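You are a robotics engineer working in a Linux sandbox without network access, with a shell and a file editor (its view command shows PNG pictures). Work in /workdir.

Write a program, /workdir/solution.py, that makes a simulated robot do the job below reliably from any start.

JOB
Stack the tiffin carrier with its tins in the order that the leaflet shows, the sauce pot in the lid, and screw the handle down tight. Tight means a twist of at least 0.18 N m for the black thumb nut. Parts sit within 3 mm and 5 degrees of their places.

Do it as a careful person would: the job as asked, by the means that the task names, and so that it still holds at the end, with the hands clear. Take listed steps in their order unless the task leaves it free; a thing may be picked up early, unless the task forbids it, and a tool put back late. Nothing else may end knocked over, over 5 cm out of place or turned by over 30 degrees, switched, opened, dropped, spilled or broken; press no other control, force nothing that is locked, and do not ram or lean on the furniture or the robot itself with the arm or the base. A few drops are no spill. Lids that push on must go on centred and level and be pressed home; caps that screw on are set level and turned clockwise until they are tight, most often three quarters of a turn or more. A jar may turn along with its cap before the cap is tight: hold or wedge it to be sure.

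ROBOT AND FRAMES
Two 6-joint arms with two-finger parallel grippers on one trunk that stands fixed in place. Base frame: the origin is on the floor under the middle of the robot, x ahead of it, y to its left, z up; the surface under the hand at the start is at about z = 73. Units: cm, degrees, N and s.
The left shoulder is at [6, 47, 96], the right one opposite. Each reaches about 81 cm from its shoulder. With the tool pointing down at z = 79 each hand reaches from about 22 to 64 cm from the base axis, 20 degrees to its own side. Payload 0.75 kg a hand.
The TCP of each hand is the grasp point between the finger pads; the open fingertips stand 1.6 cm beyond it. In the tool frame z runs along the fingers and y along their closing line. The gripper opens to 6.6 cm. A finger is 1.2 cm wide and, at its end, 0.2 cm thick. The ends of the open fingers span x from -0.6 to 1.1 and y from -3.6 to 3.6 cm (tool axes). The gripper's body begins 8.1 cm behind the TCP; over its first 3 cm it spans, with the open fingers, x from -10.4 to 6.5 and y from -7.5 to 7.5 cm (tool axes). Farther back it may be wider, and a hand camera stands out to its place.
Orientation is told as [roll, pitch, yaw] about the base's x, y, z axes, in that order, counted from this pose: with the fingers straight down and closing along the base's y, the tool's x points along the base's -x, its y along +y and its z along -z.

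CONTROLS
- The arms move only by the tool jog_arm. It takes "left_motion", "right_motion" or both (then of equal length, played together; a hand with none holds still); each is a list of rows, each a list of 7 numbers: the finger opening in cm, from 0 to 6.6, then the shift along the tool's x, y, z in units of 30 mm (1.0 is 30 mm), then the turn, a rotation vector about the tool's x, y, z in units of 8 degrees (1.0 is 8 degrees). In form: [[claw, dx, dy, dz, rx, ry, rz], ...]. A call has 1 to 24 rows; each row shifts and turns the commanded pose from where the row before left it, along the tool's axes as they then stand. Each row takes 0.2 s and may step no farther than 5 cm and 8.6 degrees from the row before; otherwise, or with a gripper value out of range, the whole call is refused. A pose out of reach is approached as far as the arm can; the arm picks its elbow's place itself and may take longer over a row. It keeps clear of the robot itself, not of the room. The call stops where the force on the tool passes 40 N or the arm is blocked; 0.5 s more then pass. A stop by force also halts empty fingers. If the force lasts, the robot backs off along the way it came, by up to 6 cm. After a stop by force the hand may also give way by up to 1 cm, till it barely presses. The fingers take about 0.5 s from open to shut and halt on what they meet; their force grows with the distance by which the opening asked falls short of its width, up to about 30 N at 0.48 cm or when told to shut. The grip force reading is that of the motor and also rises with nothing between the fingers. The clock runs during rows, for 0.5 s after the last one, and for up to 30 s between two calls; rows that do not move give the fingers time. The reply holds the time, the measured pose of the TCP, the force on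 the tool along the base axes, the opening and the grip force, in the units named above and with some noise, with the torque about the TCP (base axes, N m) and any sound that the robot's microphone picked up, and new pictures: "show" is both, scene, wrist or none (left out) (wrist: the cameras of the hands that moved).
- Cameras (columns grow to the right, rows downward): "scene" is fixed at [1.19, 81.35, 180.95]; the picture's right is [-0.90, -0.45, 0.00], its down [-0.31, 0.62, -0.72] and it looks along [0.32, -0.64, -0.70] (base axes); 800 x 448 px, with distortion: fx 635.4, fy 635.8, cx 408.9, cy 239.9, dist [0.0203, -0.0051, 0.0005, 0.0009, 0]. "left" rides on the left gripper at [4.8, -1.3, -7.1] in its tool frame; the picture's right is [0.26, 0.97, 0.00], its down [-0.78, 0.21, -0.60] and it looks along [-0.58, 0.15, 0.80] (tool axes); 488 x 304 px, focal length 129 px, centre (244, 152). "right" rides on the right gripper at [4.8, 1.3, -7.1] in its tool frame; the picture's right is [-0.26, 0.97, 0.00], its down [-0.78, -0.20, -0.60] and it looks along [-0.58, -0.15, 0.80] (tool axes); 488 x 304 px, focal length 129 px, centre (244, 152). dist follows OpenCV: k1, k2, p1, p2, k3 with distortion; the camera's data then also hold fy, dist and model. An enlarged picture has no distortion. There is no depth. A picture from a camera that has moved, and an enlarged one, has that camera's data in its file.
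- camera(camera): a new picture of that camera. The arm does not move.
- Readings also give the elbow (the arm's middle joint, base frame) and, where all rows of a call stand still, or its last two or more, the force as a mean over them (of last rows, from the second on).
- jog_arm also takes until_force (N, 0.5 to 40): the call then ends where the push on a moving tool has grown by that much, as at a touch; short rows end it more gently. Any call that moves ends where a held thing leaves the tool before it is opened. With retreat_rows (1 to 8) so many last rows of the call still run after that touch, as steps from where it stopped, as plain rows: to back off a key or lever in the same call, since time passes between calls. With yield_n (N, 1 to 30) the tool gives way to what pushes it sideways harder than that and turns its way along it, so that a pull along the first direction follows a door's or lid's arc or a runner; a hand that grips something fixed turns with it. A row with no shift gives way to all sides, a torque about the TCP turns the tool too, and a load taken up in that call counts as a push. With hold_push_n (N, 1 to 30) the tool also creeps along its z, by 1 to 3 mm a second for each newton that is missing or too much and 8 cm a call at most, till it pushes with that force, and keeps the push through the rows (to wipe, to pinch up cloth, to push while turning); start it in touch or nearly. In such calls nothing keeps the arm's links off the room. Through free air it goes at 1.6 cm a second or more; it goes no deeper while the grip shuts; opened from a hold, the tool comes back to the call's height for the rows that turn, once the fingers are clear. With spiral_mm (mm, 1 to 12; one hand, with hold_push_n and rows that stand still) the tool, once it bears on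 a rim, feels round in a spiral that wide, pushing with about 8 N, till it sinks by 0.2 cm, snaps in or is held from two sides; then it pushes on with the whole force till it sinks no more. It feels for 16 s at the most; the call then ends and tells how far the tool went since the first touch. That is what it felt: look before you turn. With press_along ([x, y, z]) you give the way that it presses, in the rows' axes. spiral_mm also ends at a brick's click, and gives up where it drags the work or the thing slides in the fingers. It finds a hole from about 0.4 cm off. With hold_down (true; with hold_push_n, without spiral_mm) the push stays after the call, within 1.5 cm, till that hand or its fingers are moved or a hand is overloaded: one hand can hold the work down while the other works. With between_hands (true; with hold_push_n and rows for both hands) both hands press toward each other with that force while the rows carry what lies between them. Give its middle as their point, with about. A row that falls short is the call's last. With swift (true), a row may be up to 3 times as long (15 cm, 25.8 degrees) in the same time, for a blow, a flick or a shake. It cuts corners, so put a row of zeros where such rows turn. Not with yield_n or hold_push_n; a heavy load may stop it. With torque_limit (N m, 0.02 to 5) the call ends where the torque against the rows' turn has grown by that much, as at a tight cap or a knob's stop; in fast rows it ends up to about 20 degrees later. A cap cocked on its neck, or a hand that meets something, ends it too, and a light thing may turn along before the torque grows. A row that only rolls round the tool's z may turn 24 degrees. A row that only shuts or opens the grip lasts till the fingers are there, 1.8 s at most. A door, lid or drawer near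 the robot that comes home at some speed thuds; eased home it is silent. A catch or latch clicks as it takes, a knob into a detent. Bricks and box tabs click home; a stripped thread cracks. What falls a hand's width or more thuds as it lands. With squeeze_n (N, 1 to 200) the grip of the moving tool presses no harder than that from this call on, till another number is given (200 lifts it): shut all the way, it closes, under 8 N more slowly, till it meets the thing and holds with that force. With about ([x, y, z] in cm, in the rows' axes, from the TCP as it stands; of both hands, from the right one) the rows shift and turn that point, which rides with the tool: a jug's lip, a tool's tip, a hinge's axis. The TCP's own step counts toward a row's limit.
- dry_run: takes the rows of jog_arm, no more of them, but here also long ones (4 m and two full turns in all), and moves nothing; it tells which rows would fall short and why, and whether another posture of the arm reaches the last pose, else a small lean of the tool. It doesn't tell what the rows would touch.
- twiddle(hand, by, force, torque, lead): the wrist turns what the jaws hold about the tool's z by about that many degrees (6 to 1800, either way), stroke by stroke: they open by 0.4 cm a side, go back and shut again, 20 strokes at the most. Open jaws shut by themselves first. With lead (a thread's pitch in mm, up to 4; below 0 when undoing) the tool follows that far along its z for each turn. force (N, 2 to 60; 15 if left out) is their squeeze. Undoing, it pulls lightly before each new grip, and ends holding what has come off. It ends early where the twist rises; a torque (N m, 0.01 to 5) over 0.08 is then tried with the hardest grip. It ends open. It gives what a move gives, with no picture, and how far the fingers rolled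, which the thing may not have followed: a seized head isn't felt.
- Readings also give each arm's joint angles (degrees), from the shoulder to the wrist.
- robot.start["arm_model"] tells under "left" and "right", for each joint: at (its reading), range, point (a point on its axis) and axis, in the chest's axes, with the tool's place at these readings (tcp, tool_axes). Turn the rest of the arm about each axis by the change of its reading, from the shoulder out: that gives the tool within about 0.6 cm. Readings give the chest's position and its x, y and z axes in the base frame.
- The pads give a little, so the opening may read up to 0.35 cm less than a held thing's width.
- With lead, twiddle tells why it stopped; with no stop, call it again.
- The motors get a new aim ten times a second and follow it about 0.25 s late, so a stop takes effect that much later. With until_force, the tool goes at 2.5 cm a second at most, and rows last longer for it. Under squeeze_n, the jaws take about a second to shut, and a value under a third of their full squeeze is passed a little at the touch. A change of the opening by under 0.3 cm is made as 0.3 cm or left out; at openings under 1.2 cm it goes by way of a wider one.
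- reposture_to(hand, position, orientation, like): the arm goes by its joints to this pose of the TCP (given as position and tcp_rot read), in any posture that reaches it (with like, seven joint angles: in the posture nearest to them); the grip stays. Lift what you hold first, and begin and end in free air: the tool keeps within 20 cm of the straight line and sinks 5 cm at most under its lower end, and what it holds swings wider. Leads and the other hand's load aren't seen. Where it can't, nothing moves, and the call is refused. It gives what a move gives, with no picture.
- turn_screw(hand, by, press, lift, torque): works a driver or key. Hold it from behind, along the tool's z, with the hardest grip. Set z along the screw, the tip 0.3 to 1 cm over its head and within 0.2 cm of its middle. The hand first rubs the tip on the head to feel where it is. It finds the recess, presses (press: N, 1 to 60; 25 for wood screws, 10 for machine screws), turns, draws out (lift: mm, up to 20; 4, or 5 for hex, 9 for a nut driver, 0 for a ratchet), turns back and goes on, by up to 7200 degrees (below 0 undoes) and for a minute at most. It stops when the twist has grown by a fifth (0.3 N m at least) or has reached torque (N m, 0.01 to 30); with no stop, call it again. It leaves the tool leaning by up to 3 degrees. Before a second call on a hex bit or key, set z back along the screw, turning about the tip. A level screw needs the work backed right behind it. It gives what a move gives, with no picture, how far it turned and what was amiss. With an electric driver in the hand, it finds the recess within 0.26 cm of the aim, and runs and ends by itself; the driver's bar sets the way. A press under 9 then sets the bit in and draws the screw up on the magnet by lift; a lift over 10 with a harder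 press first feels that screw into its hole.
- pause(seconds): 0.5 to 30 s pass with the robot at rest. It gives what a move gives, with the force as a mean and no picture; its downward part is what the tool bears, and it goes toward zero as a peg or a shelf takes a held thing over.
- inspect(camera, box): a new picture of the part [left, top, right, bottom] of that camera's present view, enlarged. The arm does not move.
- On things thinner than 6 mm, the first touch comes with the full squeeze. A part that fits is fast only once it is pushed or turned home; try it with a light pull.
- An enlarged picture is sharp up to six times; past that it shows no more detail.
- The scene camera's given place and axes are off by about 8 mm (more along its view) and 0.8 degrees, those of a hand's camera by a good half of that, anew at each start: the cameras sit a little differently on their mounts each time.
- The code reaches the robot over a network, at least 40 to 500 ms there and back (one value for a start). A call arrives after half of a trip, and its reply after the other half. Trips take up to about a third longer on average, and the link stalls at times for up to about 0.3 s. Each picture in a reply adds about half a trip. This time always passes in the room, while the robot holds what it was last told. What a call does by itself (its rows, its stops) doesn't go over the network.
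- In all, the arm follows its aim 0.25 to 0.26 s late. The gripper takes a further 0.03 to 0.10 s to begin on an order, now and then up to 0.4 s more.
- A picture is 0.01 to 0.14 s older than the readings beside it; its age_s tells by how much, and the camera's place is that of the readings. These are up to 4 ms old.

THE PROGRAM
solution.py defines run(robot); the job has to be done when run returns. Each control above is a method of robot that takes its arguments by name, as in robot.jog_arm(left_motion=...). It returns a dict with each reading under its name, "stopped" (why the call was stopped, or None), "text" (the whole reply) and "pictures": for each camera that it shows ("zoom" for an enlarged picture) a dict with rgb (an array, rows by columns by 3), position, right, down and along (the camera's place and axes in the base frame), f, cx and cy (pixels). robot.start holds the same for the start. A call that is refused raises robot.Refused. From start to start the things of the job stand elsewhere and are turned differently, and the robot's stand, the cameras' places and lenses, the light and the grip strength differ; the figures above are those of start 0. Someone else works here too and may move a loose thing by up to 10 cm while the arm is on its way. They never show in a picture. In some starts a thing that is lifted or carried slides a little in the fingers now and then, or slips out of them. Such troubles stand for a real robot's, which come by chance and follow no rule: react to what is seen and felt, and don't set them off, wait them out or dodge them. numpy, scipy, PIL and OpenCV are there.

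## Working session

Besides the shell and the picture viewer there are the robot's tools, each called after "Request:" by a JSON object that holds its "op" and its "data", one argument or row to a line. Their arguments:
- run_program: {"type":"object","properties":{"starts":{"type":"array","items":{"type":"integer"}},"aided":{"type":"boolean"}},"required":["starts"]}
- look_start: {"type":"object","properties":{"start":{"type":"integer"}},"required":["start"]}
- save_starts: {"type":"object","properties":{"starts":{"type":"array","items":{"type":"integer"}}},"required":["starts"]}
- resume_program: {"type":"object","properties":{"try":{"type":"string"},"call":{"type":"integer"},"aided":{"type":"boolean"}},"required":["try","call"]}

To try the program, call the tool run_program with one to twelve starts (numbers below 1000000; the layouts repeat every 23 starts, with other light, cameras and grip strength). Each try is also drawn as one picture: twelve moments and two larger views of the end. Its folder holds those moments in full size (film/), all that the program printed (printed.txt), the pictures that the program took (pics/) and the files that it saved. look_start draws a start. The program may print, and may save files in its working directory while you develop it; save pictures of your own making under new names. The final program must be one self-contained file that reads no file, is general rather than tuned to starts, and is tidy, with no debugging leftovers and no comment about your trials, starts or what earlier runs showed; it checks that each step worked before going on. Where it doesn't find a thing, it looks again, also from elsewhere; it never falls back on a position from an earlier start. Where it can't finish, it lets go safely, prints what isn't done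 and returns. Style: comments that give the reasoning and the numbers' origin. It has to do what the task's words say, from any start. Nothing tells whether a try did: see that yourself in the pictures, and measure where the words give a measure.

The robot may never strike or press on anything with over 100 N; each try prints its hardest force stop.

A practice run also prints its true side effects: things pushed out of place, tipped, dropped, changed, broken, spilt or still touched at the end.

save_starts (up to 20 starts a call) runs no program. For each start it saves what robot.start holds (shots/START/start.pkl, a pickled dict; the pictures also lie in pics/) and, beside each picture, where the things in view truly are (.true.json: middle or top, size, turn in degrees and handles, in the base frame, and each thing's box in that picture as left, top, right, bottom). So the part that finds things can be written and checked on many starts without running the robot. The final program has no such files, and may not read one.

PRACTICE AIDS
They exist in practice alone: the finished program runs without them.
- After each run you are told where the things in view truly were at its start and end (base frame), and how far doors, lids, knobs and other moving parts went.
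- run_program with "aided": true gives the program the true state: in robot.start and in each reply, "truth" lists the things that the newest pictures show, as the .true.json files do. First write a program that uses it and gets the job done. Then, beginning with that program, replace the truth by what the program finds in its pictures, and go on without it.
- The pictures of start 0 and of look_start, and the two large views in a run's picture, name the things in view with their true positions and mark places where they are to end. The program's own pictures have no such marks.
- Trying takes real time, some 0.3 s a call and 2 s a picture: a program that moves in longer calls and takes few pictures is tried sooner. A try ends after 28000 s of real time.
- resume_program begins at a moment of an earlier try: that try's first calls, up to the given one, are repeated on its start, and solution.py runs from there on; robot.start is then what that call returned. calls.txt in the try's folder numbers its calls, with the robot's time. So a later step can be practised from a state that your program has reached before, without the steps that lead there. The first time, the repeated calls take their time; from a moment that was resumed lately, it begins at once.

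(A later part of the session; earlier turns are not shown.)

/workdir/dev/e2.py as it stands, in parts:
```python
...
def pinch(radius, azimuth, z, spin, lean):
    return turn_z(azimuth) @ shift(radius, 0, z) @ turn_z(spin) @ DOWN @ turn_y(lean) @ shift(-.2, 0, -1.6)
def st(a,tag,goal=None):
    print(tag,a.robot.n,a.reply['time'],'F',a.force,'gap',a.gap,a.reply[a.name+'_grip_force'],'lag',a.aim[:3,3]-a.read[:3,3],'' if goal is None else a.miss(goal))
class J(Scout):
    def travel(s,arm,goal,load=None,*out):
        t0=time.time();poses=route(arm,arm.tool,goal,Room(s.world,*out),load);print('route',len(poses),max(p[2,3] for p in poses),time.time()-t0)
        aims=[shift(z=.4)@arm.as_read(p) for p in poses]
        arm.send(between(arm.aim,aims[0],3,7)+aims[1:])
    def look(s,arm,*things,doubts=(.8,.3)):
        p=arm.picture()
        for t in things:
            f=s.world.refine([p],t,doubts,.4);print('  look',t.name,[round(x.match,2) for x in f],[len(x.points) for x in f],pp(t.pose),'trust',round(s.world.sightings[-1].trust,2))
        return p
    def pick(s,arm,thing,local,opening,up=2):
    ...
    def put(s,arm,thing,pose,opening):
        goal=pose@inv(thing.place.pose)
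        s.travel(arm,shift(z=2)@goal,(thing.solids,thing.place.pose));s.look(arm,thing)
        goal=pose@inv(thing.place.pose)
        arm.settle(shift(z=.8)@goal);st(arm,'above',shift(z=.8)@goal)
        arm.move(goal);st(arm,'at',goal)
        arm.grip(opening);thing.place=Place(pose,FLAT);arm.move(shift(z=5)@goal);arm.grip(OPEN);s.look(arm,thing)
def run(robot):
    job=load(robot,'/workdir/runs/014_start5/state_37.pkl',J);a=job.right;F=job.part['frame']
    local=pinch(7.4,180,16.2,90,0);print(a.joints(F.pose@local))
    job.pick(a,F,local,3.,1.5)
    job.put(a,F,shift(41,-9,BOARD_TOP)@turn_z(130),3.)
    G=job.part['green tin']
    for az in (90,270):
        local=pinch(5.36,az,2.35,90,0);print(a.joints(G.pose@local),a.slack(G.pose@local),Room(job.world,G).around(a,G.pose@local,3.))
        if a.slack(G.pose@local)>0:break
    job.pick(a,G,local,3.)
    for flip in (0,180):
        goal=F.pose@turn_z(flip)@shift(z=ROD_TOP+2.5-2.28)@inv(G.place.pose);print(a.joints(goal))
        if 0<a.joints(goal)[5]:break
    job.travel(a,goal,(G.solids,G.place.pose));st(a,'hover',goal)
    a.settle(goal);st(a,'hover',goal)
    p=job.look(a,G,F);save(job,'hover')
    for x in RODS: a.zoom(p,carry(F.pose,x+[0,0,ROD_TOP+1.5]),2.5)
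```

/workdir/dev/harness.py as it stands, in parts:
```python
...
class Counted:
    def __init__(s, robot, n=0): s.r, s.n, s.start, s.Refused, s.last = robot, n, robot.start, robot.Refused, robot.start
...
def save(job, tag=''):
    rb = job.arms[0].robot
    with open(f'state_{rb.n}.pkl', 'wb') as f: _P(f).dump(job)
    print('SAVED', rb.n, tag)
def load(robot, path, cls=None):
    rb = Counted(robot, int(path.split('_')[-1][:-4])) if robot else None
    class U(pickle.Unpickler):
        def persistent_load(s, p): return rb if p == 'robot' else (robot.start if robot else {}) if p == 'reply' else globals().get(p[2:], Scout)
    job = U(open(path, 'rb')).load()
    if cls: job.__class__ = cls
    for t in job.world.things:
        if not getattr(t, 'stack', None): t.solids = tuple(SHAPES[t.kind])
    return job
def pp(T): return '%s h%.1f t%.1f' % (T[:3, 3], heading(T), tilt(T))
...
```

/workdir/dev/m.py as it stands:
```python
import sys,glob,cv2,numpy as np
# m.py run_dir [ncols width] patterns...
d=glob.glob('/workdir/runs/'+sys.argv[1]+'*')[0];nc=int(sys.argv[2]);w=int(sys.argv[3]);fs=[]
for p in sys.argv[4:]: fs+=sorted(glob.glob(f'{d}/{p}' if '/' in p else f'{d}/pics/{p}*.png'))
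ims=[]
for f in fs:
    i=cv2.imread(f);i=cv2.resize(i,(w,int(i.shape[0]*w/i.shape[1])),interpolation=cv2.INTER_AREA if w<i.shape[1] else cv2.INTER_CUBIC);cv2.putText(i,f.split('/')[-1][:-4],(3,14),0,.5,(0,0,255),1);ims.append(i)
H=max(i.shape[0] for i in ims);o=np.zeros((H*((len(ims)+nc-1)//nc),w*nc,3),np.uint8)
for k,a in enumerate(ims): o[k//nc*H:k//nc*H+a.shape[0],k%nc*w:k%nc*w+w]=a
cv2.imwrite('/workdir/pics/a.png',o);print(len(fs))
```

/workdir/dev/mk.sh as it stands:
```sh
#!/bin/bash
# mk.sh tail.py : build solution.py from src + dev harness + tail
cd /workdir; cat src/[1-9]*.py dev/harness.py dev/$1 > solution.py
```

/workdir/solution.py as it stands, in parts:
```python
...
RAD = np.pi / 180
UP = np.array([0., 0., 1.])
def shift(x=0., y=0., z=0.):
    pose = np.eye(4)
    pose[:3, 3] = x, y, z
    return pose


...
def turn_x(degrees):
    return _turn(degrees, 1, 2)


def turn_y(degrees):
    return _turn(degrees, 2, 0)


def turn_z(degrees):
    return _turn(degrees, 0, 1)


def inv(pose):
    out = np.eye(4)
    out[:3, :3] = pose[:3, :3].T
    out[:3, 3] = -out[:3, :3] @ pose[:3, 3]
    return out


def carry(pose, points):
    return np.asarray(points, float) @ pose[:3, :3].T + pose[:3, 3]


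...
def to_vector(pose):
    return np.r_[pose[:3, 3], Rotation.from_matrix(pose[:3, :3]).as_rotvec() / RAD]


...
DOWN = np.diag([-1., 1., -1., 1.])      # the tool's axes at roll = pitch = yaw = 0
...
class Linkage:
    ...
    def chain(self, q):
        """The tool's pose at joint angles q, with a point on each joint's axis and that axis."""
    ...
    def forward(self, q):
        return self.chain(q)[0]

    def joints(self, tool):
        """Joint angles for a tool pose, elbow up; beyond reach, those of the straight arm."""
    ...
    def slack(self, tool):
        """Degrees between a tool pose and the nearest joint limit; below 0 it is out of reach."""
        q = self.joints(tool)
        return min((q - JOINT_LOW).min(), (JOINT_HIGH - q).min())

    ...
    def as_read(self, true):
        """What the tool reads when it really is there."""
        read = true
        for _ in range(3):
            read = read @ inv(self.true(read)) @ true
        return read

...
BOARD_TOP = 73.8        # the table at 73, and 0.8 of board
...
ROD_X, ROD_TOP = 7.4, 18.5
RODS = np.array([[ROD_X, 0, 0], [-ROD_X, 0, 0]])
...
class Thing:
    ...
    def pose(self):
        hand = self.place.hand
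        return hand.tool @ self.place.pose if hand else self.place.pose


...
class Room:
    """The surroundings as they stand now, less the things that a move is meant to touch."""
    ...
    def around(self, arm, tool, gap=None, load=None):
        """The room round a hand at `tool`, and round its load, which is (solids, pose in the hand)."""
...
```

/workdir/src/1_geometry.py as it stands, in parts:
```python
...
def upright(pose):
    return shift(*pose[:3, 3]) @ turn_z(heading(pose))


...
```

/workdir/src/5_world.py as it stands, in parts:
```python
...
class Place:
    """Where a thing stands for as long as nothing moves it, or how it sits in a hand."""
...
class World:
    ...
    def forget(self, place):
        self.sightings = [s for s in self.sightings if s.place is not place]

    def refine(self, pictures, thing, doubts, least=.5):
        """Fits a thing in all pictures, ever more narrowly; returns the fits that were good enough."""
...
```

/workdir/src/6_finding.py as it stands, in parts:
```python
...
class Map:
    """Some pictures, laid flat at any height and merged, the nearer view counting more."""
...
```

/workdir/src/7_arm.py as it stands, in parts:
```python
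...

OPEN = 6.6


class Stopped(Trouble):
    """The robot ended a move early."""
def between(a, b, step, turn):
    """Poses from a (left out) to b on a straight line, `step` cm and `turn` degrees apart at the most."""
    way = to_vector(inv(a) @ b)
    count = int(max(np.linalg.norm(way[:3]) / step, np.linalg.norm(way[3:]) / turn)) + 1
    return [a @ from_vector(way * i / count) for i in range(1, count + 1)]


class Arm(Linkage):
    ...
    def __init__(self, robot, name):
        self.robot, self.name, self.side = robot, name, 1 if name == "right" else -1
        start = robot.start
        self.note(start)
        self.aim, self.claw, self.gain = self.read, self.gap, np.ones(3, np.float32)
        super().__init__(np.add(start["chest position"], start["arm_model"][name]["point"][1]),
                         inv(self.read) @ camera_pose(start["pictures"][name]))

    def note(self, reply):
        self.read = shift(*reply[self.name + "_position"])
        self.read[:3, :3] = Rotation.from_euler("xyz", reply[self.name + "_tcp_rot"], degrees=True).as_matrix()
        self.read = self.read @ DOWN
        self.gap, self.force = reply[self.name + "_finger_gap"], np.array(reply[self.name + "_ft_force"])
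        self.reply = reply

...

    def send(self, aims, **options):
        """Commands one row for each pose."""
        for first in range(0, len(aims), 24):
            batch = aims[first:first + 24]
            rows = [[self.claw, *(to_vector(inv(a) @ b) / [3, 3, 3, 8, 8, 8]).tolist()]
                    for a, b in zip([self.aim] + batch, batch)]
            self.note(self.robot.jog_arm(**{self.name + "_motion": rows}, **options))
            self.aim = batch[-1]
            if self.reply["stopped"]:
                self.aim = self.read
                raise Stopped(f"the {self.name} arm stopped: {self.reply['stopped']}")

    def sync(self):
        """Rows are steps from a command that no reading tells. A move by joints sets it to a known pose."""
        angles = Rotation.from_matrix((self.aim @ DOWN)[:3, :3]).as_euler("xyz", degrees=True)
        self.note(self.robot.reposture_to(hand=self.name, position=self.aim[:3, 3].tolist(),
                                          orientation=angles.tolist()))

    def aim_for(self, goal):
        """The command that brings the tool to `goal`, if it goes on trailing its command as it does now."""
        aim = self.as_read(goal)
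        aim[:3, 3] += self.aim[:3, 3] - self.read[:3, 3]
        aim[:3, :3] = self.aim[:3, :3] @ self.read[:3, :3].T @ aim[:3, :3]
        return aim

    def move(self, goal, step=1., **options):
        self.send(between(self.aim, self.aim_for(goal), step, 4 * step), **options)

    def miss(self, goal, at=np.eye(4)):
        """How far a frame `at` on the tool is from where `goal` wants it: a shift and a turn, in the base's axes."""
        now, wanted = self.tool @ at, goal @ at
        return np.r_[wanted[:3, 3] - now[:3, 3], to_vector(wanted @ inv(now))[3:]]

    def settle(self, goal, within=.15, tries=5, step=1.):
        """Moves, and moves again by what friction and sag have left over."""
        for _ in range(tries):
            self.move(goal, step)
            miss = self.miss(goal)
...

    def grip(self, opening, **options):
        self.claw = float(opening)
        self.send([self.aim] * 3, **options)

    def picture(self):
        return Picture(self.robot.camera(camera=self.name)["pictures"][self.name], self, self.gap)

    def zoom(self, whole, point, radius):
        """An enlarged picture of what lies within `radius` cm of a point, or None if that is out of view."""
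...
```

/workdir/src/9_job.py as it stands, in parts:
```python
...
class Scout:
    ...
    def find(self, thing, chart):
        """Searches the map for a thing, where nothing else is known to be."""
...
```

Request:
{"op": "resume_program", "data": {
  "try": "016_start5",
  "call": 85
}}

```text
start 5: the program ran to its end; ended at 170 s after 45 calls; force stops 0; side effects: tiffin green is still touched; picture: runs/018_start5/film.png
truly, at the start (base frame, cm): green enamel tin middle [38.0, -26.8, 75.6], turned -90.0 degrees; red enamel tin middle [53.5, 14.2, 75.6], turned -90.0 degrees; white enamel tin middle [53.5, -26.8, 75.6], turned -90.0 degrees; yellow enamel tin middle [32.9, 17.9, 75.6], turned 98.0 degrees; carrier lid middle [51.8, 36.0, 74.6], turned -157.0 degrees; orange sauce pot middle [37.8, 34.1, 75.1], turned -163.0 degrees; carrier handle middle [51.4, -48.8, 76.4], turned -21.0 degrees; black thumb nut middle [37.8, -45.9, 74.8], turned 65.0 degrees; black thumb nut middle [32.9, -45.1, 74.8], turned -177.0 degrees; carrier frame middle [47.5, -6.3, 83.0], turned -90.0 degrees; blue prep board middle [44.5, -6.3, 73.4], turned -90.0 degrees; tiffin leaflet middle [74.8, -8.6, 86.3], turned -91.0 degrees
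truly, at the end (base frame, cm): green enamel tin middle [40.7, -8.6, 97.1], turned -48.0 degrees; red enamel tin middle [53.5, 14.2, 75.6], turned -90.0 degrees; white enamel tin middle [53.5, -26.8, 75.6], turned -90.0 degrees; yellow enamel tin middle [32.9, 17.9, 75.6], turned 98.0 degrees; carrier lid middle [51.8, 36.0, 74.6], turned -157.0 degrees; orange sauce pot middle [37.8, 34.1, 75.1], turned -163.0 degrees; carrier handle middle [51.4, -48.8, 76.4], turned -21.0 degrees; black thumb nut middle [37.8, -45.9, 74.8], turned 65.0 degrees; black thumb nut middle [32.9, -45.1, 74.8], turned -177.0 degrees; carrier frame middle [42.1, -8.1, 83.0], turned -58.0 degrees; blue prep board middle [44.5, -6.3, 73.4], turned -90.0 degrees; tiffin leaflet middle [74.8, -8.6, 86.3], turned -91.0 degrees
1 2.35 0.98 0.1  0.27 0.2 ]
0 -2 135.9 [-0.22  1.69  0.18 -0.25  0.08 -0.31] [0.18 2.49 0.68 0.15 0.48 0.09]
0 -3 136.8 [-0.42  0.96  0.22 -0.52 -0.5  -0.49] [0.18 2.16 0.97 0.08 0.1  0.11]
0 -2 137.6 [-0.41  0.91  0.16 -0.42 -0.41 -0.48] [-0.01  1.71  0.66 -0.02 -0.01 -0.08]
0 -1 138.5 [-0.28  0.86  0.23 -0.42 -0.42 -0.35] [-0.08  1.26  0.48 -0.22 -0.22 -0.15]
0  0 139.3 [-0.15  0.88  0.3  -0.2  -0.02 -0.23] [-0.15  0.88  0.3  -0.2  -0.02 -0.23]
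0  1 140.2 [ 0.02  0.89  0.68  0.03 -0.03  0.03] [-0.18  0.49  0.43 -0.17 -0.23 -0.17]
0  2 141.1 [0.21 1.12 0.89 0.36 0.   0.29] [-0.19  0.32  0.39 -0.04 -0.4  -0.11]
0  3 141.9 [0.41 1.92 0.89 0.37 0.7  0.47] [-0.19  0.72  0.14 -0.23  0.1  -0.13]
1  0 143.2 [ 0.06  1.82  1.07  0.32 -0.07  0.22] [ 0.06  1.82  1.07  0.32 -0.07  0.22]
1  1 144.5 [ 0.06  1.83  0.99  0.22 -0.    0.22] [-0.14  1.43  0.74  0.02 -0.2   0.02]
1  2 145.7 [0.25 1.8  1.06 0.23 0.15 0.42] [-0.15  1.    0.56 -0.17 -0.25  0.02]
1  3 147.0 [0.5  1.82 1.11 0.36 0.27 0.66] [-0.1   0.62  0.36 -0.24 -0.33  0.06]
1  4 148.2 [0.77 2.16 1.55 0.66 0.66 0.99] [-0.03  0.56  0.55 -0.14 -0.14  0.19]
1  5 149.5 [0.75 2.54 1.58 1.01 0.83 0.93] [-0.25  0.54  0.33  0.01 -0.17 -0.07]
1  6 150.8 [1.17 2.92 1.71 0.99 0.9  1.43] [-0.03  0.52  0.21 -0.21 -0.3   0.23]
1  5 152.0 [1.08 2.83 1.88 1.   1.03 1.24] [ 0.08  0.83  0.63 -0.    0.03  0.24]
1  4 153.3 [0.98 2.87 1.66 0.87 1.02 1.16] [0.18 1.27 0.66 0.07 0.22 0.36]
1  3 154.5 [0.68 2.91 1.55 0.82 0.71 0.86] [0.08 1.71 0.8  0.22 0.11 0.26]
1  2 155.8 [0.44 2.84 1.28 0.44 0.29 0.57] [ 0.04  2.04  0.78  0.04 -0.11  0.17]
1  1 157.1 [0.29 2.5  1.19 0.41 0.32 0.42] [0.09 2.1  0.94 0.21 0.12 0.22]
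1  0 158.3 [0.14 2.17 0.78 0.13 0.07 0.31] [0.14 2.17 0.78 0.13 0.07 0.31]
1 -1 159.6 [-0.06  2.03  0.54  0.09 -0.04  0.12] [0.14 2.43 0.79 0.29 0.16 0.32]
1 -2 160.8 [-0.36  1.5   0.37 -0.06 -0.12 -0.25] [0.04 2.3  0.87 0.34 0.28 0.15]
1 -3 162.1 [-0.62  1.19 -0.16 -0.21 -0.07 -0.49] [-0.02  2.39  0.59  0.39  0.53  0.11]
1 -2 163.3 [-0.56  1.12 -0.11 -0.42 -0.34 -0.43] [-0.16  1.92  0.39 -0.02  0.06 -0.03]
1 -1 164.6 [-0.22  1.14 -0.07 -0.41 -0.21 -0.09] [-0.02  1.54  0.18 -0.21 -0.01  0.11]
1  0 165.9 [-0.    1.12  0.28  0.02  0.03  0.11] [-0.    1.12  0.28  0.02  0.03  0.11]
1  1 167.1 [-0.01  1.13  0.4   0.23  0.09  0.19] [-0.21  0.73  0.15  0.03 -0.11 -0.01]
1  2 168.4 [0.26 1.33 0.76 0.29 0.22 0.44] [-0.14  0.53  0.26 -0.11 -0.18  0.04]
1  3 169.6 [0.31 1.55 1.46 0.56 0.28 0.55] [-0.29  0.35  0.71 -0.04 -0.32 -0.05]
```

```bash
cd /workdir; head -22 runs/018_start5/printed.txt | cut -d'[' -f1,3
```

```text
0  0 123.8 [ 0.15  2.16  1.15 -0.17 -0.15  0.13]
0  1 124.7 [-0.05  1.81  0.74 -0.25  0.04 -0.08]
0  2 125.5 [-0.19  1.36  0.51 -0.05 -0.15 -0.24]
0  3 126.4 [-0.08  0.95  0.45 -0.22 -0.34 -0.13]
0  4 127.3 [-0.2   0.61  0.3  -0.16  0.07 -0.18]
0  5 128.1 [-0.22  0.43  0.26 -0.02 -0.19 -0.23]
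0  6 129.0 [-0.05  0.28  0.47 -0.24 -0.4  -0.08]
0  5 129.8 [ 0.14  0.73  0.69 -0.02 -0.02  0.1 ]
0  4 130.7 [0.17 1.07 0.94 0.06 0.14 0.15]
0  3 131.6 [ 0.2   1.54  0.86 -0.01  0.04  0.11]
0  2 132.5 [0.15 1.92 1.14 0.27 0.12 0.05]
0  1 133.3 [ 0.1   2.13  1.24  0.21 -0.01  0.03]
0  0 134.2 [0.18 2.26 1.05 0.16 0.22 0.14]
0 -1 135.1 [0.21 2.35 0.98 0.1  0.27 0.2 ]
0 -2 135.9 [0.18 2.49 0.68 0.15 0.48 0.09]
0 -3 136.8 [0.18 2.16 0.97 0.08 0.1  0.11]
0 -2 137.6 [-0.01  1.71  0.66 -0.02 -0.01 -0.08]
0 -1 138.5 [-0.08  1.26  0.48 -0.22 -0.22 -0.15]
0  0 139.3 [-0.15  0.88  0.3  -0.2  -0.02 -0.23]
0  1 140.2 [-0.18  0.49  0.43 -0.17 -0.23 -0.17]
0  2 141.1 [-0.19  0.32  0.39 -0.04 -0.4  -0.11]
0  3 141.9 [-0.19  0.72  0.14 -0.23  0.1  -0.13]
```

```bash
cd /workdir; python - <<'E'
s=open('src/7_arm.py').read()
a=s.index('    def send(self');b=s.index('    def miss(self')
s=s[:a]+'''    def send(self, aims, **options):
        """Commands one row for each pose."""
        for first in range(0, len(aims), 24):
            path = [self.aim] + aims[first:first + 24]
            rows = [[self.claw, *(to_vector(inv(a) @ b) / [3, 3, 3, 8, 8, 8]).tolist()] for a, b in zip(path, path[1:])]
            self.note(self.robot.jog_arm(**{self.name + "_motion": rows}, **options))
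            self.aim = path[-1]
            for step in np.diff([self.joints(pose) for pose in path], axis=0):
                self.play = np.clip(self.play + step, -PLAY, PLAY)
            if self.reply["stopped"]:
                self.aim, self.play, self.synced = self.read, np.zeros(6), False
                raise Stopped(f"the {self.name} arm stopped: {self.reply['stopped']}")

    def sync(self):
        """Rows are steps from a command that no reading tells. A move by joints sets it to a known pose."""
        if not self.synced:
            angles = Rotation.from_matrix((self.aim @ DOWN)[:3, :3]).as_euler("xyz", degrees=True)
            self.note(self.robot.reposture_to(hand=self.name, position=self.aim[:3, 3].tolist(),
                                              orientation=angles.tolist()))
            self.synced = True

    def follow(self, angles, **options):
        """Goes through joint readings. The command leads each joint by its sag and, while it turns, its play."""
        now = self.joints(self.read)
        sag = self.joints(self.aim) - self.play - now
        way = np.clip(np.diff([now, *angles], axis=0) / .06, -1, 1)
        self.send([self.forward(q + sag + lead) for q, lead in zip(angles, way * PLAY)], **options)

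    def move(self, goal, step=1., **options):
        poses = between(self.read, self.as_read(goal), step, min(4 * step, 6))
        self.follow([self.joints(pose) for pose in poses], **options)

    def nudge(self, turns):
        """Turns some joints a little, and leaves the others at rest in the middle of their play."""
        self.follow([self.joints(self.read) + turns] * 1)

'''+s[b:]
s=s.replace('''OPEN = 6.6
''','''OPEN = 6.6
# Friction holds each joint until its command is this far ahead (degrees, measured on the arms).
PLAY = np.array([.15, .8, .35, .18, .22, .15])
''')
s=s.replace("        super().__init__(np.add","        self.play, self.synced = np.zeros(6), False\n        super().__init__(np.add")
s=s.replace('''    def grip(self''','''    def trim(self, goal, points, within, tries=12):
        """Brings points on the tool over their places at `goal`, by the wrist alone; returns the worst miss.

        The joints stick and slip by some tenths of a degree, which is least harm at the wrist.
        Each try lands anew, and a joint that is near enough is left alone.
        """
        for attempt in range(tries + 1):
            now = carry(self.tool, points)
            miss = (carry(goal, points) - now)[:, :2]
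            worst = np.linalg.norm(miss, axis=1).max()
            if worst < within * (1 + attempt / tries) or attempt == tries:
                return worst
            _, pivots, axes = self.chain(self.joints(self.read))
            effect = np.array([np.cross(axes[j], now - pivots[j])[:, :2].ravel() * RAD for j in (3, 4, 5)]).T
            turns = np.linalg.solve(effect.T @ effect + 1e-4 * np.eye(3), effect.T @ miss.ravel())
            size = np.abs(effect * turns).max(0)
            self.nudge(np.r_[0, 0, 0, turns * (size >= min(.6 * within, size.max()))])

    def grip(self''')
open('src/7_arm.py','w').write(s)
s=open('dev/harness.py').read()
s=s.replace("    if cls: job.__class__ = cls\n","    if cls: job.__class__ = cls\n    for a in job.arms:\n        a.__dict__.setdefault('play', np.zeros(6)); a.__dict__.setdefault('synced', True)\n")
open('dev/harness.py','w').write(s)
s=open('dev/e2.py').read()
a=s.index('def run(')
open('dev/j.py','w').write(s[:a])
E
sed -i 's#cat src/\[1-9\]\*.py dev/harness.py dev/$1 > solution.py#cat src/[1-9]*.py dev/harness.py $(for f in "$@"; do echo dev/$f; done) > solution.py#' dev/mk.sh
cat > dev/e4.py <<'E'
def camera_at(arm,eye,at,off=22):
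    "tool pose with the camera at eye and `at` off degrees above the picture's middle; picture's down is up"
    a=np.subtract(at,eye);a/=np.linalg.norm(a);d=UP-a*a[2];d/=np.linalg.norm(d)
    C=shift(*eye);C[:3,:3]=np.c_[np.cross(d,a),d,a]
    return C@turn_x(-off)@inv(arm.mount)
def run(robot):
    job=load(robot,'/workdir/runs/014_start5/state_37.pkl',J);a=job.right;F=job.part['frame']
    local=pinch(7.4,180,16.2,90,0)
    job.pick(a,F,local,3.,3)
    job.put(a,F,shift(41,-9,BOARD_TOP)@turn_z(130),3.)
    job.look(a,F,doubts=(2,1,.4))
    G=job.part['green tin']
    local=pinch(5.36,90,2.15,-90,0)
    job.pick(a,G,local,3.)
    for flip in (0,180):
        goal=F.pose@turn_z(flip)@shift(z=ROD_TOP+2.5-2.28)@inv(G.place.pose);print(a.joints(goal))
        if 0>a.joints(goal)[5]:break
    job.travel(a,goal,(G.solids,G.place.pose));st(a,'hover',goal)
    a.settle(goal);st(a,'hover',goal)
    p=job.look(a,G,F)
    for x in RODS: a.zoom(p,carry(F.pose,x+[0,0,ROD_TOP+1.5]),2.5)
    L=job.left;top=carry(F.pose,[0,0,ROD_TOP])
    for az in (60,90,110):
      for dist in (25,30,35):
        for el in (10,25):
            T=camera_at(L,top+dist*carry(turn_z(az)@turn_y(-el),[1,0,0]),top);print(az,dist,el,T[:3,3],round(L.slack(T)),round(Room(job.world).around(L,T),1))
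    save(job,'hover')
E
dev/mk.sh j.py e4.py
```

```text
(no output)
```

Request:
{"op": "resume_program", "data": {
  "try": "014_start5",
  "call": 37
}}

```text
start 5: the program ran to its end; ended at 111 s after 38 calls; force stops 0; side effects: tiffin green is still touched; picture: runs/019_start5/film.png
truly, at the start (base frame, cm): green enamel tin middle [38.0, -26.8, 75.6], turned -90.0 degrees; red enamel tin middle [53.5, 14.2, 75.6], turned -90.0 degrees; white enamel tin middle [53.5, -26.8, 75.6], turned -90.0 degrees; yellow enamel tin middle [32.9, 17.9, 75.6], turned 98.0 degrees; carrier lid middle [51.8, 36.0, 74.6], turned -157.0 degrees; orange sauce pot middle [37.8, 34.1, 75.1], turned -163.0 degrees; carrier handle middle [51.4, -48.8, 76.4], turned -21.0 degrees; black thumb nut middle [37.8, -45.9, 74.8], turned 65.0 degrees; black thumb nut middle [32.9, -45.1, 74.8], turned -177.0 degrees; carrier frame middle [47.5, -6.3, 83.0], turned -90.0 degrees; blue prep board middle [44.5, -6.3, 73.4], turned -90.0 degrees; tiffin leaflet middle [74.8, -8.6, 86.3], turned -91.0 degrees
truly, at the end (base frame, cm): green enamel tin middle [42.7, -7.7, 94.4], turned -43.0 degrees; red enamel tin middle [53.5, 14.2, 75.6], turned -90.0 degrees; white enamel tin middle [53.5, -26.8, 75.6], turned -90.0 degrees; yellow enamel tin middle [32.9, 17.9, 75.6], turned 98.0 degrees; carrier lid middle [51.8, 36.0, 74.6], turned -157.0 degrees; orange sauce pot middle [37.8, 34.1, 75.1], turned -163.0 degrees; carrier handle middle [51.4, -48.8, 76.4], turned -21.0 degrees; black thumb nut middle [37.8, -45.9, 74.8], turned 65.0 degrees; black thumb nut middle [32.9, -45.1, 74.8], turned -177.0 degrees; carrier frame middle [42.5,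 -7.5, 83.0], turned -58.0 degrees; blue prep board middle [44.5, -6.3, 73.4], turned -90.0 degrees; tiffin leaflet middle [74.8, -8.6, 86.3], turned -91.0 degrees
 -7.12 76.57] h89.9 t2.1 trust 1.0
in hand [-0.57 -0.13 -0.16 -0.18  1.95 -0.11]
route 6 94.44219113741622 0.007917404174804688
  look frame [] [] [ 41.03 -10.26  74.03] h129.1 t2.6 trust 1.0
above 52 82.1 F [ 2.1  2.  -7.3] gap 0.5 32.3 lag [0.21 0.37 3.05] [ 0.08 -0.08 -0.07  0.05  0.09  0.07]
at 53 82.9 F [ 0.3  1.2 -1.8] gap 0.5 31.8 lag [0.16 0.16 0.87] [-0.03 -0.01 -0.38 -0.37  0.24 -0.05]
  look frame [] [] [41.  -9.  73.8] h130.0 t0.0 trust 1.0
  look frame [np.float64(0.56)] [186] [42.71 -7.89 73.8 ] h137.6 t0.1 trust 0.13
route 17 96.20760069788498 0.012122154235839844
pre 59 92.6 F [ 4.5  2.8 -1.7] gap 6.59 0.1 lag [0.25 0.17 0.79] [ 0.25  0.17  0.39  0.99 -1.24 -0.03]
  look green tin [np.float64(0.9)] [204] [ 38.11 -26.99  73.8 ] h89.6 t0.0 trust 0.87
above 62 95.2 F [ 2.5  2.2 -4. ] gap 3.01 0.0 lag [0.28 0.35 0.87] [-0.02 -0.05 -0.09 -0.12  0.4   0.15]
at 65 98.1 F [-3.1 -2.1  1.7] gap 3.01 0.0 lag [0.53 0.38 0.29] [ 0.06  0.06  0.12  0.08 -0.52  0.22]
shut 66 99.6 F [-3.4 -1.1  2.5] gap 0.29 31.5 lag [0.51 0.28 0.32] [ 0.04 -0.04  0.15 -0.22 -0.63  0.32]
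up 67 101.0 F [ 1.6  0.9 -5.7] gap 0.29 31.6 lag [0.65 0.67 1.21] [-0.    0.15 -0.08  0.19  0.    0.05]
  look green tin [np.float64(0.95)] [211] [ 38.   -27.26  76.1 ] h88.3 t0.3 trust 1.0
in hand [-0.08  0.2   0.01  0.88 -0.2  -1.58]
[ 46.91  26.02  72.23   0.06  81.45 -91.97]
route 26 101.89458771111683 0.043694257736206055
hover 70 108.0 F [ 0.5  0.  -0.1] gap 0.29 32.0 lag [0.04 0.12 0.54] [ 0.04  0.12  0.14  0.68 -0.59  0.17]
hover 72 109.8 F [ 8.   7.9 -1.7] gap 0.29 32.3 lag [ 0.03 -0.    2.1 ] [-0.03 -0.06 -0.13 -0.17  0.1   0.27]
  look green tin [np.float64(0.93)] [211] [42.76 -7.86 92.63] h137.3 t0.0 trust 0.75
  look frame [np.float64(0.58)] [113] [42.69 -7.89 73.8 ] h134.3 t0.2 trust 0.24
60 25 10 [50.73  6.08 98.17] -3 1.8
60 25 25 [ 49.69   4.29 102.15] -14 5.0
60 30 10 [53.19 10.34 99.04] -14 0.8
60 30 25 [ 51.96   8.21 104.27] -14 5.0
60 35 10 [55.65 14.61 99.91] -14 0.7
60 35 25 [ 54.23  12.14 106.38] -14 4.8
90 25 10 [42.64  8.22 98.17] 39 5.0
90 25 25 [ 42.64   6.15 102.15] 40 5.0
90 30 10 [42.64 13.15 99.04] 40 5.0
90 30 25 [ 42.64  10.68 104.27] 45 5.0
90 35 10 [42.64 18.07 99.91] 39 5.0
90 35 25 [ 42.64  15.22 106.38] 51 5.0
110 25 10 [37.12  7.23 98.17] 13 5.0
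110 25 25 [ 37.83   5.29 102.15] 15 5.0
110 30 10 [35.43 11.86 99.04] 16 5.0
110 30 25 [ 36.28   9.55 104.27] 18 5.0
110 35 10 [33.75 16.49 99.91] 21 5.0
110 35 25 [ 34.73  13.8  106.38] 23 5.0
SAVED 75 hover
```

```bash
cd /workdir; head -14 runs/019_start5/printed.txt; python dev/m.py 019_start5 2 700 $(ls runs/019_start5/pics/*.png | tail -4 | xargs -n1 basename | cut -c1-3)
```

```text
route 23 110.60508145781733 0.023210525512695312
pre 38 67.9 F [-8.3 -4.9 -1.5] gap 6.59 0.1 lag [0.38 0.3  0.9 ] [ 0.38  0.3   0.5   1.17 -1.38 -0.11]
  look frame [np.float64(0.95)] [203] [47.74 -6.48 73.81] h89.7 t0.2 trust 0.94
above 42 71.3 F [-0.1 -0.9  1.4] gap 3.01 0.1 lag [0.02 0.16 0.47] [ 0.    0.08 -0.05  0.    0.08 -0.2 ]
at 43 72.5 F [1.  1.8 2.1] gap 3.01 0.1 lag [0.04 0.11 0.38] [-0.07  0.03 -0.09  0.1  -0.01  0.27]
shut 44 74.0 F [0.9 0.2 5.1] gap 0.5 32.1 lag [0.04 0.12 0.4 ] [-0.07  0.04 -0.07  0.   -0.12  0.27]
up 46 76.3 F [ 1.8  1.  -7. ] gap 0.51 32.4 lag [0.26 0.39 3.4 ] [ 0.07  0.04 -0.01  0.21 -0.11 -0.07]
  look frame [np.float64(0.94)] [235] [47.69 -7.12 76.57] h89.9 t2.1 trust 1.0
in hand [-0.57 -0.13 -0.16 -0.18  1.95 -0.11]
route 6 94.44219113741622 0.007917404174804688
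  look frame [] [] [ 41.03 -10.26  74.03] h129.1 t2.6 trust 1.0
above 52 82.1 F [ 2.1  2.  -7.3] gap 0.5 32.3 lag [0.21 0.37 3.05] [ 0.08 -0.08 -0.07  0.05  0.09  0.07]
at 53 82.9 F [ 0.3  1.2 -1.8] gap 0.5 31.8 lag [0.16 0.16 0.87] [-0.03 -0.01 -0.38 -0.37  0.24 -0.05]
  look frame [] [] [41.  -9.  73.8] h130.0 t0.0 trust 1.0
4
```

View /workdir/pics/a.png

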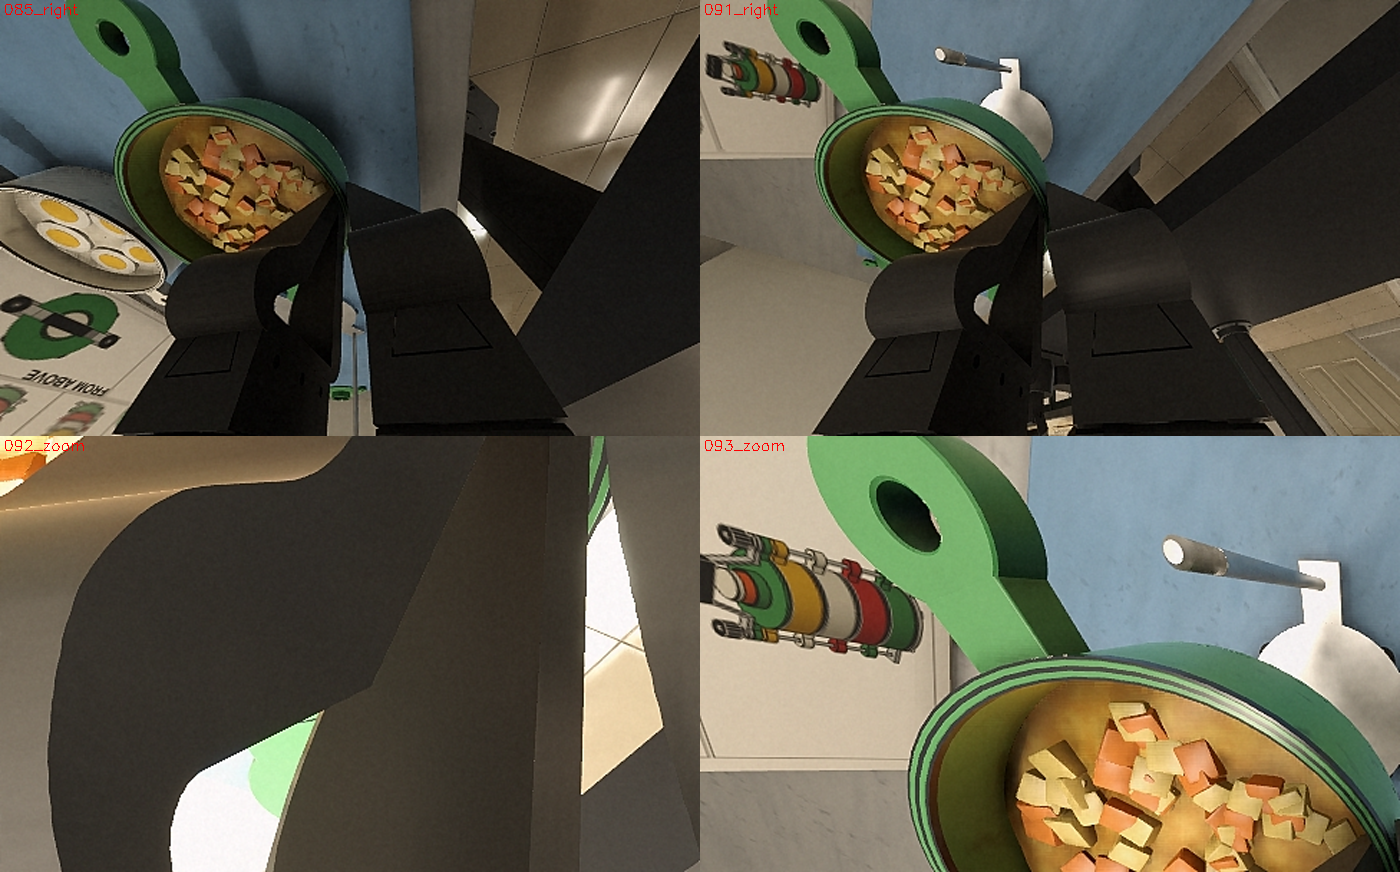

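```bash
cd /workdir; cat >> dev/j.py <<'E'
def camera_at(arm,eye,at,off=22):
    a=np.subtract(at,eye);a/=np.linalg.norm(a);d=UP-a*a[2];d/=np.linalg.norm(d)
    C=shift(*eye);C[:3,:3]=np.c_[np.cross(d,a),d,a]
    return C@turn_x(-off)@inv(arm.mount)
E
cat > dev/e5.py <<'E'
def observe(job,G,F,loosen=True,zoom=True):
    W=job.world;a,L=job.right,job.left
    if loosen:
        F.place=Place(F.pose,[.3,.3,.02,.3,.3,2]);G.place=Place(G.place.pose,IN_HAND,a)
    P=[a.picture(),L.picture()]
    for t in (F,G): W.refine(P,t,(.6,.3),.4)
    if zoom:
        Z=[L.zoom(P[1],carry(F.pose,x+[0,0,ROD_TOP+1]),2.5) for x in RODS]+[a.zoom(P[0],carry(F.pose,RODS[1]+[0,0,ROD_TOP+1]),2.)]
        for t in (F,G):
            f=W.refine(Z,t,(.2,.1),.3);print('   ',t.name,np.array([x.match for x in f]),[len(x.points) for x in f],np.array([s.trust for s in W.sightings if s.place is t.place]),pp(t.pose))
    print('  holes',(carry(inv(F.pose)@G.pose,RODS*np.sign((inv(F.pose)@G.pose)[0,0])+[0,0,2.28])-RODS-[0,0,ROD_TOP]).ravel()*10,'inhand',to_vector(inv(G.place.guess)@G.place.pose))
def run(robot):
    job=load(robot,'/workdir/runs/019_start5/state_75.pkl',J);a=job.right;F=job.part['frame'];G=job.part['green tin'];L=job.left
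    job.world.forget(F.place)
    top=carry(F.pose,[0,0,ROD_TOP]);T=camera_at(L,top+27*carry(turn_z(85)@turn_y(-15),[1,0,0]),top-[0,0,5])
    job.travel(L,T);p=L.picture();job.find(F,Map([p]))
    flip=0 if (inv(F.pose)@G.pose)[0,0]>0 else 180
    def goal(h,dx=0,dy=0): return F.pose@shift(dx,dy,ROD_TOP+h-2.28)@turn_z(flip)@inv(G.place.pose)
    a.settle(goal(1.5));observe(job,G,F);observe(job,G,F)
    holes=lambda:carry(G.place.pose,RODS+[0,0,2.28])
    a.settle(goal(.4),.2);st(a,'low',goal(.4));n=a.robot.n
    print('trim',a.trim(goal(.4),holes(),.03),a.robot.n-n);observe(job,G,F)
    save(job,'low')
    a.nudge([0,1.3,0,0,0,0]);st(a,'plunge');observe(job,G,F)
E
dev/mk.sh j.py e5.py
```

```text
(no output)
```

Request:
{"op": "resume_program", "data": {
  "try": "019_start5",
  "call": 75
}}

```text
start 5: the program ran to its end; ended at 146 s after 41 calls; force stops 0; side effects: tiffin green is still touched; picture: runs/020_start5/film.png
truly, at the start (base frame, cm): green enamel tin middle [38.0, -26.8, 75.6], turned -90.0 degrees; red enamel tin middle [53.5, 14.2, 75.6], turned -90.0 degrees; white enamel tin middle [53.5, -26.8, 75.6], turned -90.0 degrees; yellow enamel tin middle [32.9, 17.9, 75.6], turned 98.0 degrees; carrier lid middle [51.8, 36.0, 74.6], turned -157.0 degrees; orange sauce pot middle [37.8, 34.1, 75.1], turned -163.0 degrees; carrier handle middle [51.4, -48.8, 76.4], turned -21.0 degrees; black thumb nut middle [37.8, -45.9, 74.8], turned 65.0 degrees; black thumb nut middle [32.9, -45.1, 74.8], turned -177.0 degrees; carrier frame middle [47.5, -6.3, 83.0], turned -90.0 degrees; blue prep board middle [44.5, -6.3, 73.4], turned -90.0 degrees; tiffin leaflet middle [74.8, -8.6, 86.3], turned -91.0 degrees
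truly, at the end (base frame, cm): green enamel tin middle [42.5, -7.6, 91.3], turned -58.0 degrees; red enamel tin middle [53.5, 14.2, 75.6], turned -90.0 degrees; white enamel tin middle [53.5, -26.8, 75.6], turned -90.0 degrees; yellow enamel tin middle [32.9, 17.9, 75.6], turned 98.0 degrees; carrier lid middle [51.8, 36.0, 74.6], turned -157.0 degrees; orange sauce pot middle [37.8, 34.1, 75.1], turned -163.0 degrees; carrier handle middle [51.4, -48.8, 76.4], turned -21.0 degrees; black thumb nut middle [37.8, -45.9, 74.8], turned 65.0 degrees; black thumb nut middle [32.9, -45.1, 74.8], turned -177.0 degrees; carrier frame middle [42.5, -7.5, 83.0], turned -58.0 degrees; blue prep board middle [44.5, -6.3, 73.4], turned -90.0 degrees; tiffin leaflet middle [74.8, -8.6, 86.3], turned -91.0 degrees
route 30 109.62087285089031 0.111297607421875
frame 1.33 [42.64 -7.67 73.8 ] 122 0.1 [0.87]
    frame [0.9  0.85 0.87] [94, 13, 198] [0.82 0.9  0.75 0.98 0.72] [42.64 -7.68 73.81] h121.9 t0.1
    green tin [0.8  0.73 0.85] [437, 442, 388] [0.79 0.83 0.12 0.03 0.39] [42.8  -7.65 91.56] h122.3 t0.4
  holes [-0.55 -0.5  14.83 -0.54 -1.47 15.72] inhand [-0.01 -0.04 -0.04  0.08 -0.1  -0.01]
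    frame [0.87 0.92 0.89] [94, 13, 203] [0.8  0.91 0.75 0.98 0.88] [42.64 -7.68 73.82] h121.9 t0.1
    green tin [0.82 0.8  0.79] [433, 444, 374] [0.35 0.78 0.13 0.03 0.05] [42.82 -7.63 91.56] h122.4 t0.2
  holes [-0.57 -0.58 14.93 -0.56 -1.75 15.31] inhand [ 0.01 -0.03  0.   -0.03 -0.21  0.07]
low 94 130.7 F [ 2.6  2.3 -3.7] gap 0.29 32.1 lag [0.21 0.33 2.42] [-0.03  0.14 -0.02  0.39  0.07  0.03]
trim 0.022432967396831878 11
    frame [0.91 0.94] [87, 224] [0.79 0.95 0.68 0.88] [42.64 -7.68 73.83] h121.8 t0.1
    green tin [0.83 0.73 0.96] [434, 360, 386] [0.77 0.88 0.13 0.58 0.24] [42.67 -7.67 90.51] h121.7 t0.3
  holes [ 0.1  -0.43  4.31  0.1   0.03  4.81] inhand [-0.02  0.03 -0.01  0.29  0.24 -0.31]
SAVED 110 low
plunge 111 143.6 F [0.  0.1 0. ] gap 0.29 31.4 lag [0.23 0.16 0.61] 
    frame [0.92 0.92] [52, 176] [0.76 0.87 0.79 0.64] [42.65 -7.69 73.83] h121.9 t0.1
    green tin [0.77 0.73 0.85] [446, 349, 334] [0.76 0.82 0.21 0.7  0.35] [42.61 -7.81 89.52] h121.6 t1.3
  holes [-0.44  0.2  -5.99 -0.44  0.96 -4.61] inhand [ 0.01  0.   -0.02 -0.07 -0.05  0.06]
```

```bash
cd /workdir; python dev/m.py 020_start5 3 488 $(ls runs/020_start5/pics/*.png | tail -9 | xargs -n1 basename | cut -c1-3)
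```

```text
9
```

View /workdir/pics/a.png

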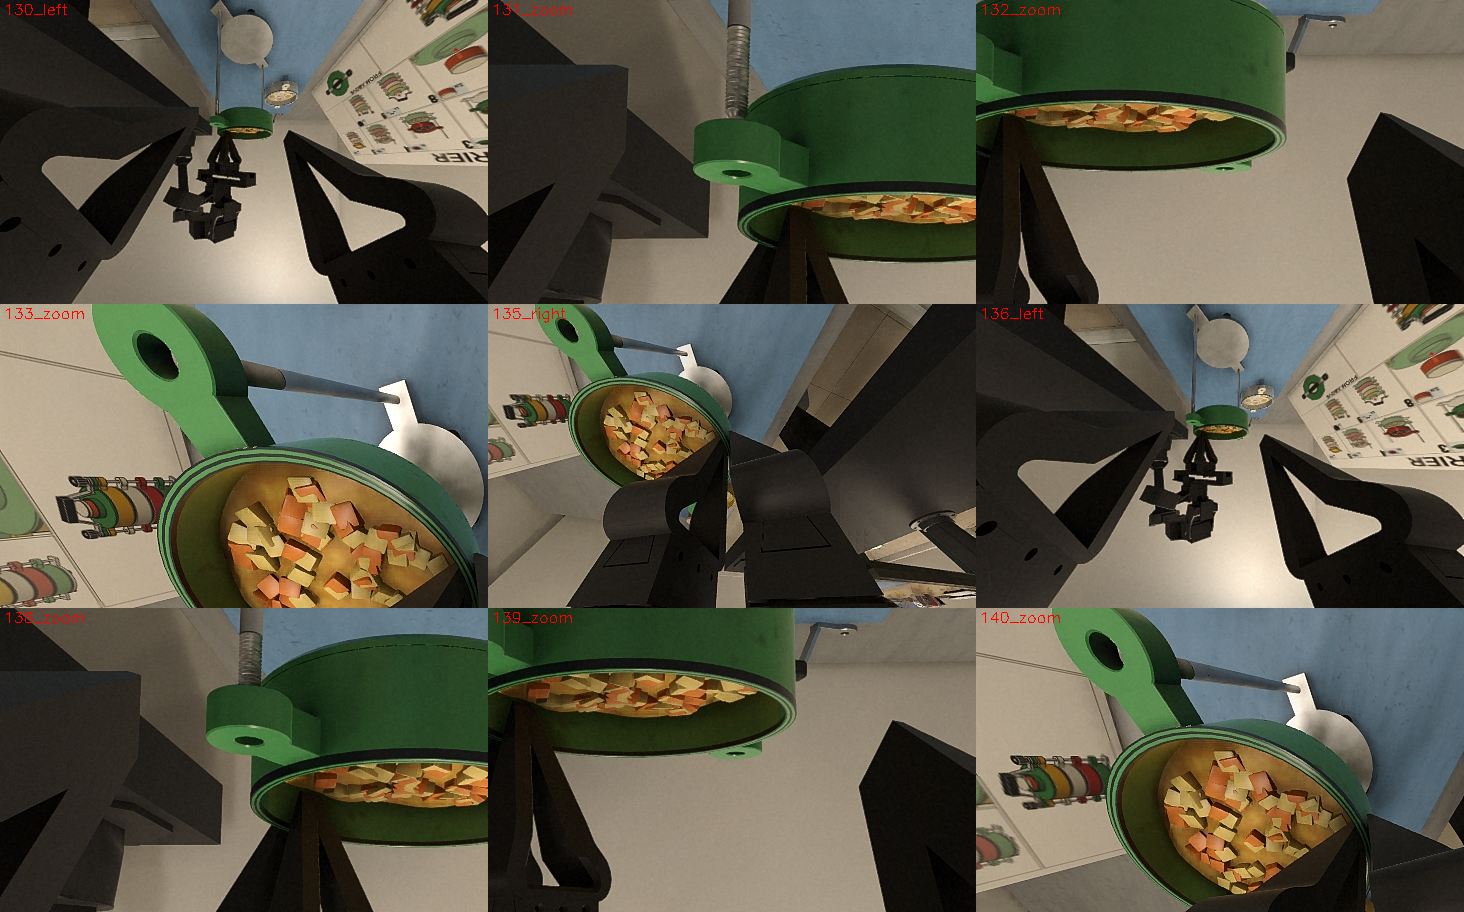

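```bash
cd /workdir; python - <<'E'
s=open('dev/e5.py').read()
s=s[:s.index('def run(')]
s=s.replace("print('   ',t.name","0 and print('   ',t.name").replace(",'inhand',",",'F',pp(F.pose),'inhand',")
s+='''def run(robot):
    job=load(robot,'/workdir/runs/020_start5/state_110.pkl',J);a=job.right;F=job.part['frame'];G=job.part['green tin'];L=job.left
    flip=0 if (inv(F.pose)@G.pose)[0,0]>0 else 180
    def goal(h,dx=0,dy=0,dw=0): return upright(F.pose)@shift(dx,dy,ROD_TOP+h-2.28)@turn_z(flip+dw/7.4/RAD)@inv(G.place.pose)
    holes=lambda:carry(G.place.pose,RODS+[0,0,2.28])
    for d in ((.1,0,0),(0,0,.1),(-.15,0,0),(0,.15,0),(0,0,-.15),(.2,0,0),(0,-.2,0),(0,0,.2),(-.25,0,0)):
        a.settle(goal(.4,*d),.2);n=a.robot.n
        print(d,'trim',round(a.trim(goal(.4,*d),holes(),.03),3),a.robot.n-n);observe(job,G,F)
        a.nudge([0,1.3,0,0,0,0]);st(a,'  plunge');observe(job,G,F)
        a.move(shift(z=1.5)@a.tool);observe(job,G,F,zoom=False)
'''
open('dev/e6.py','w').write(s)
E
dev/mk.sh j.py e6.py
```

```text
(no output)
```

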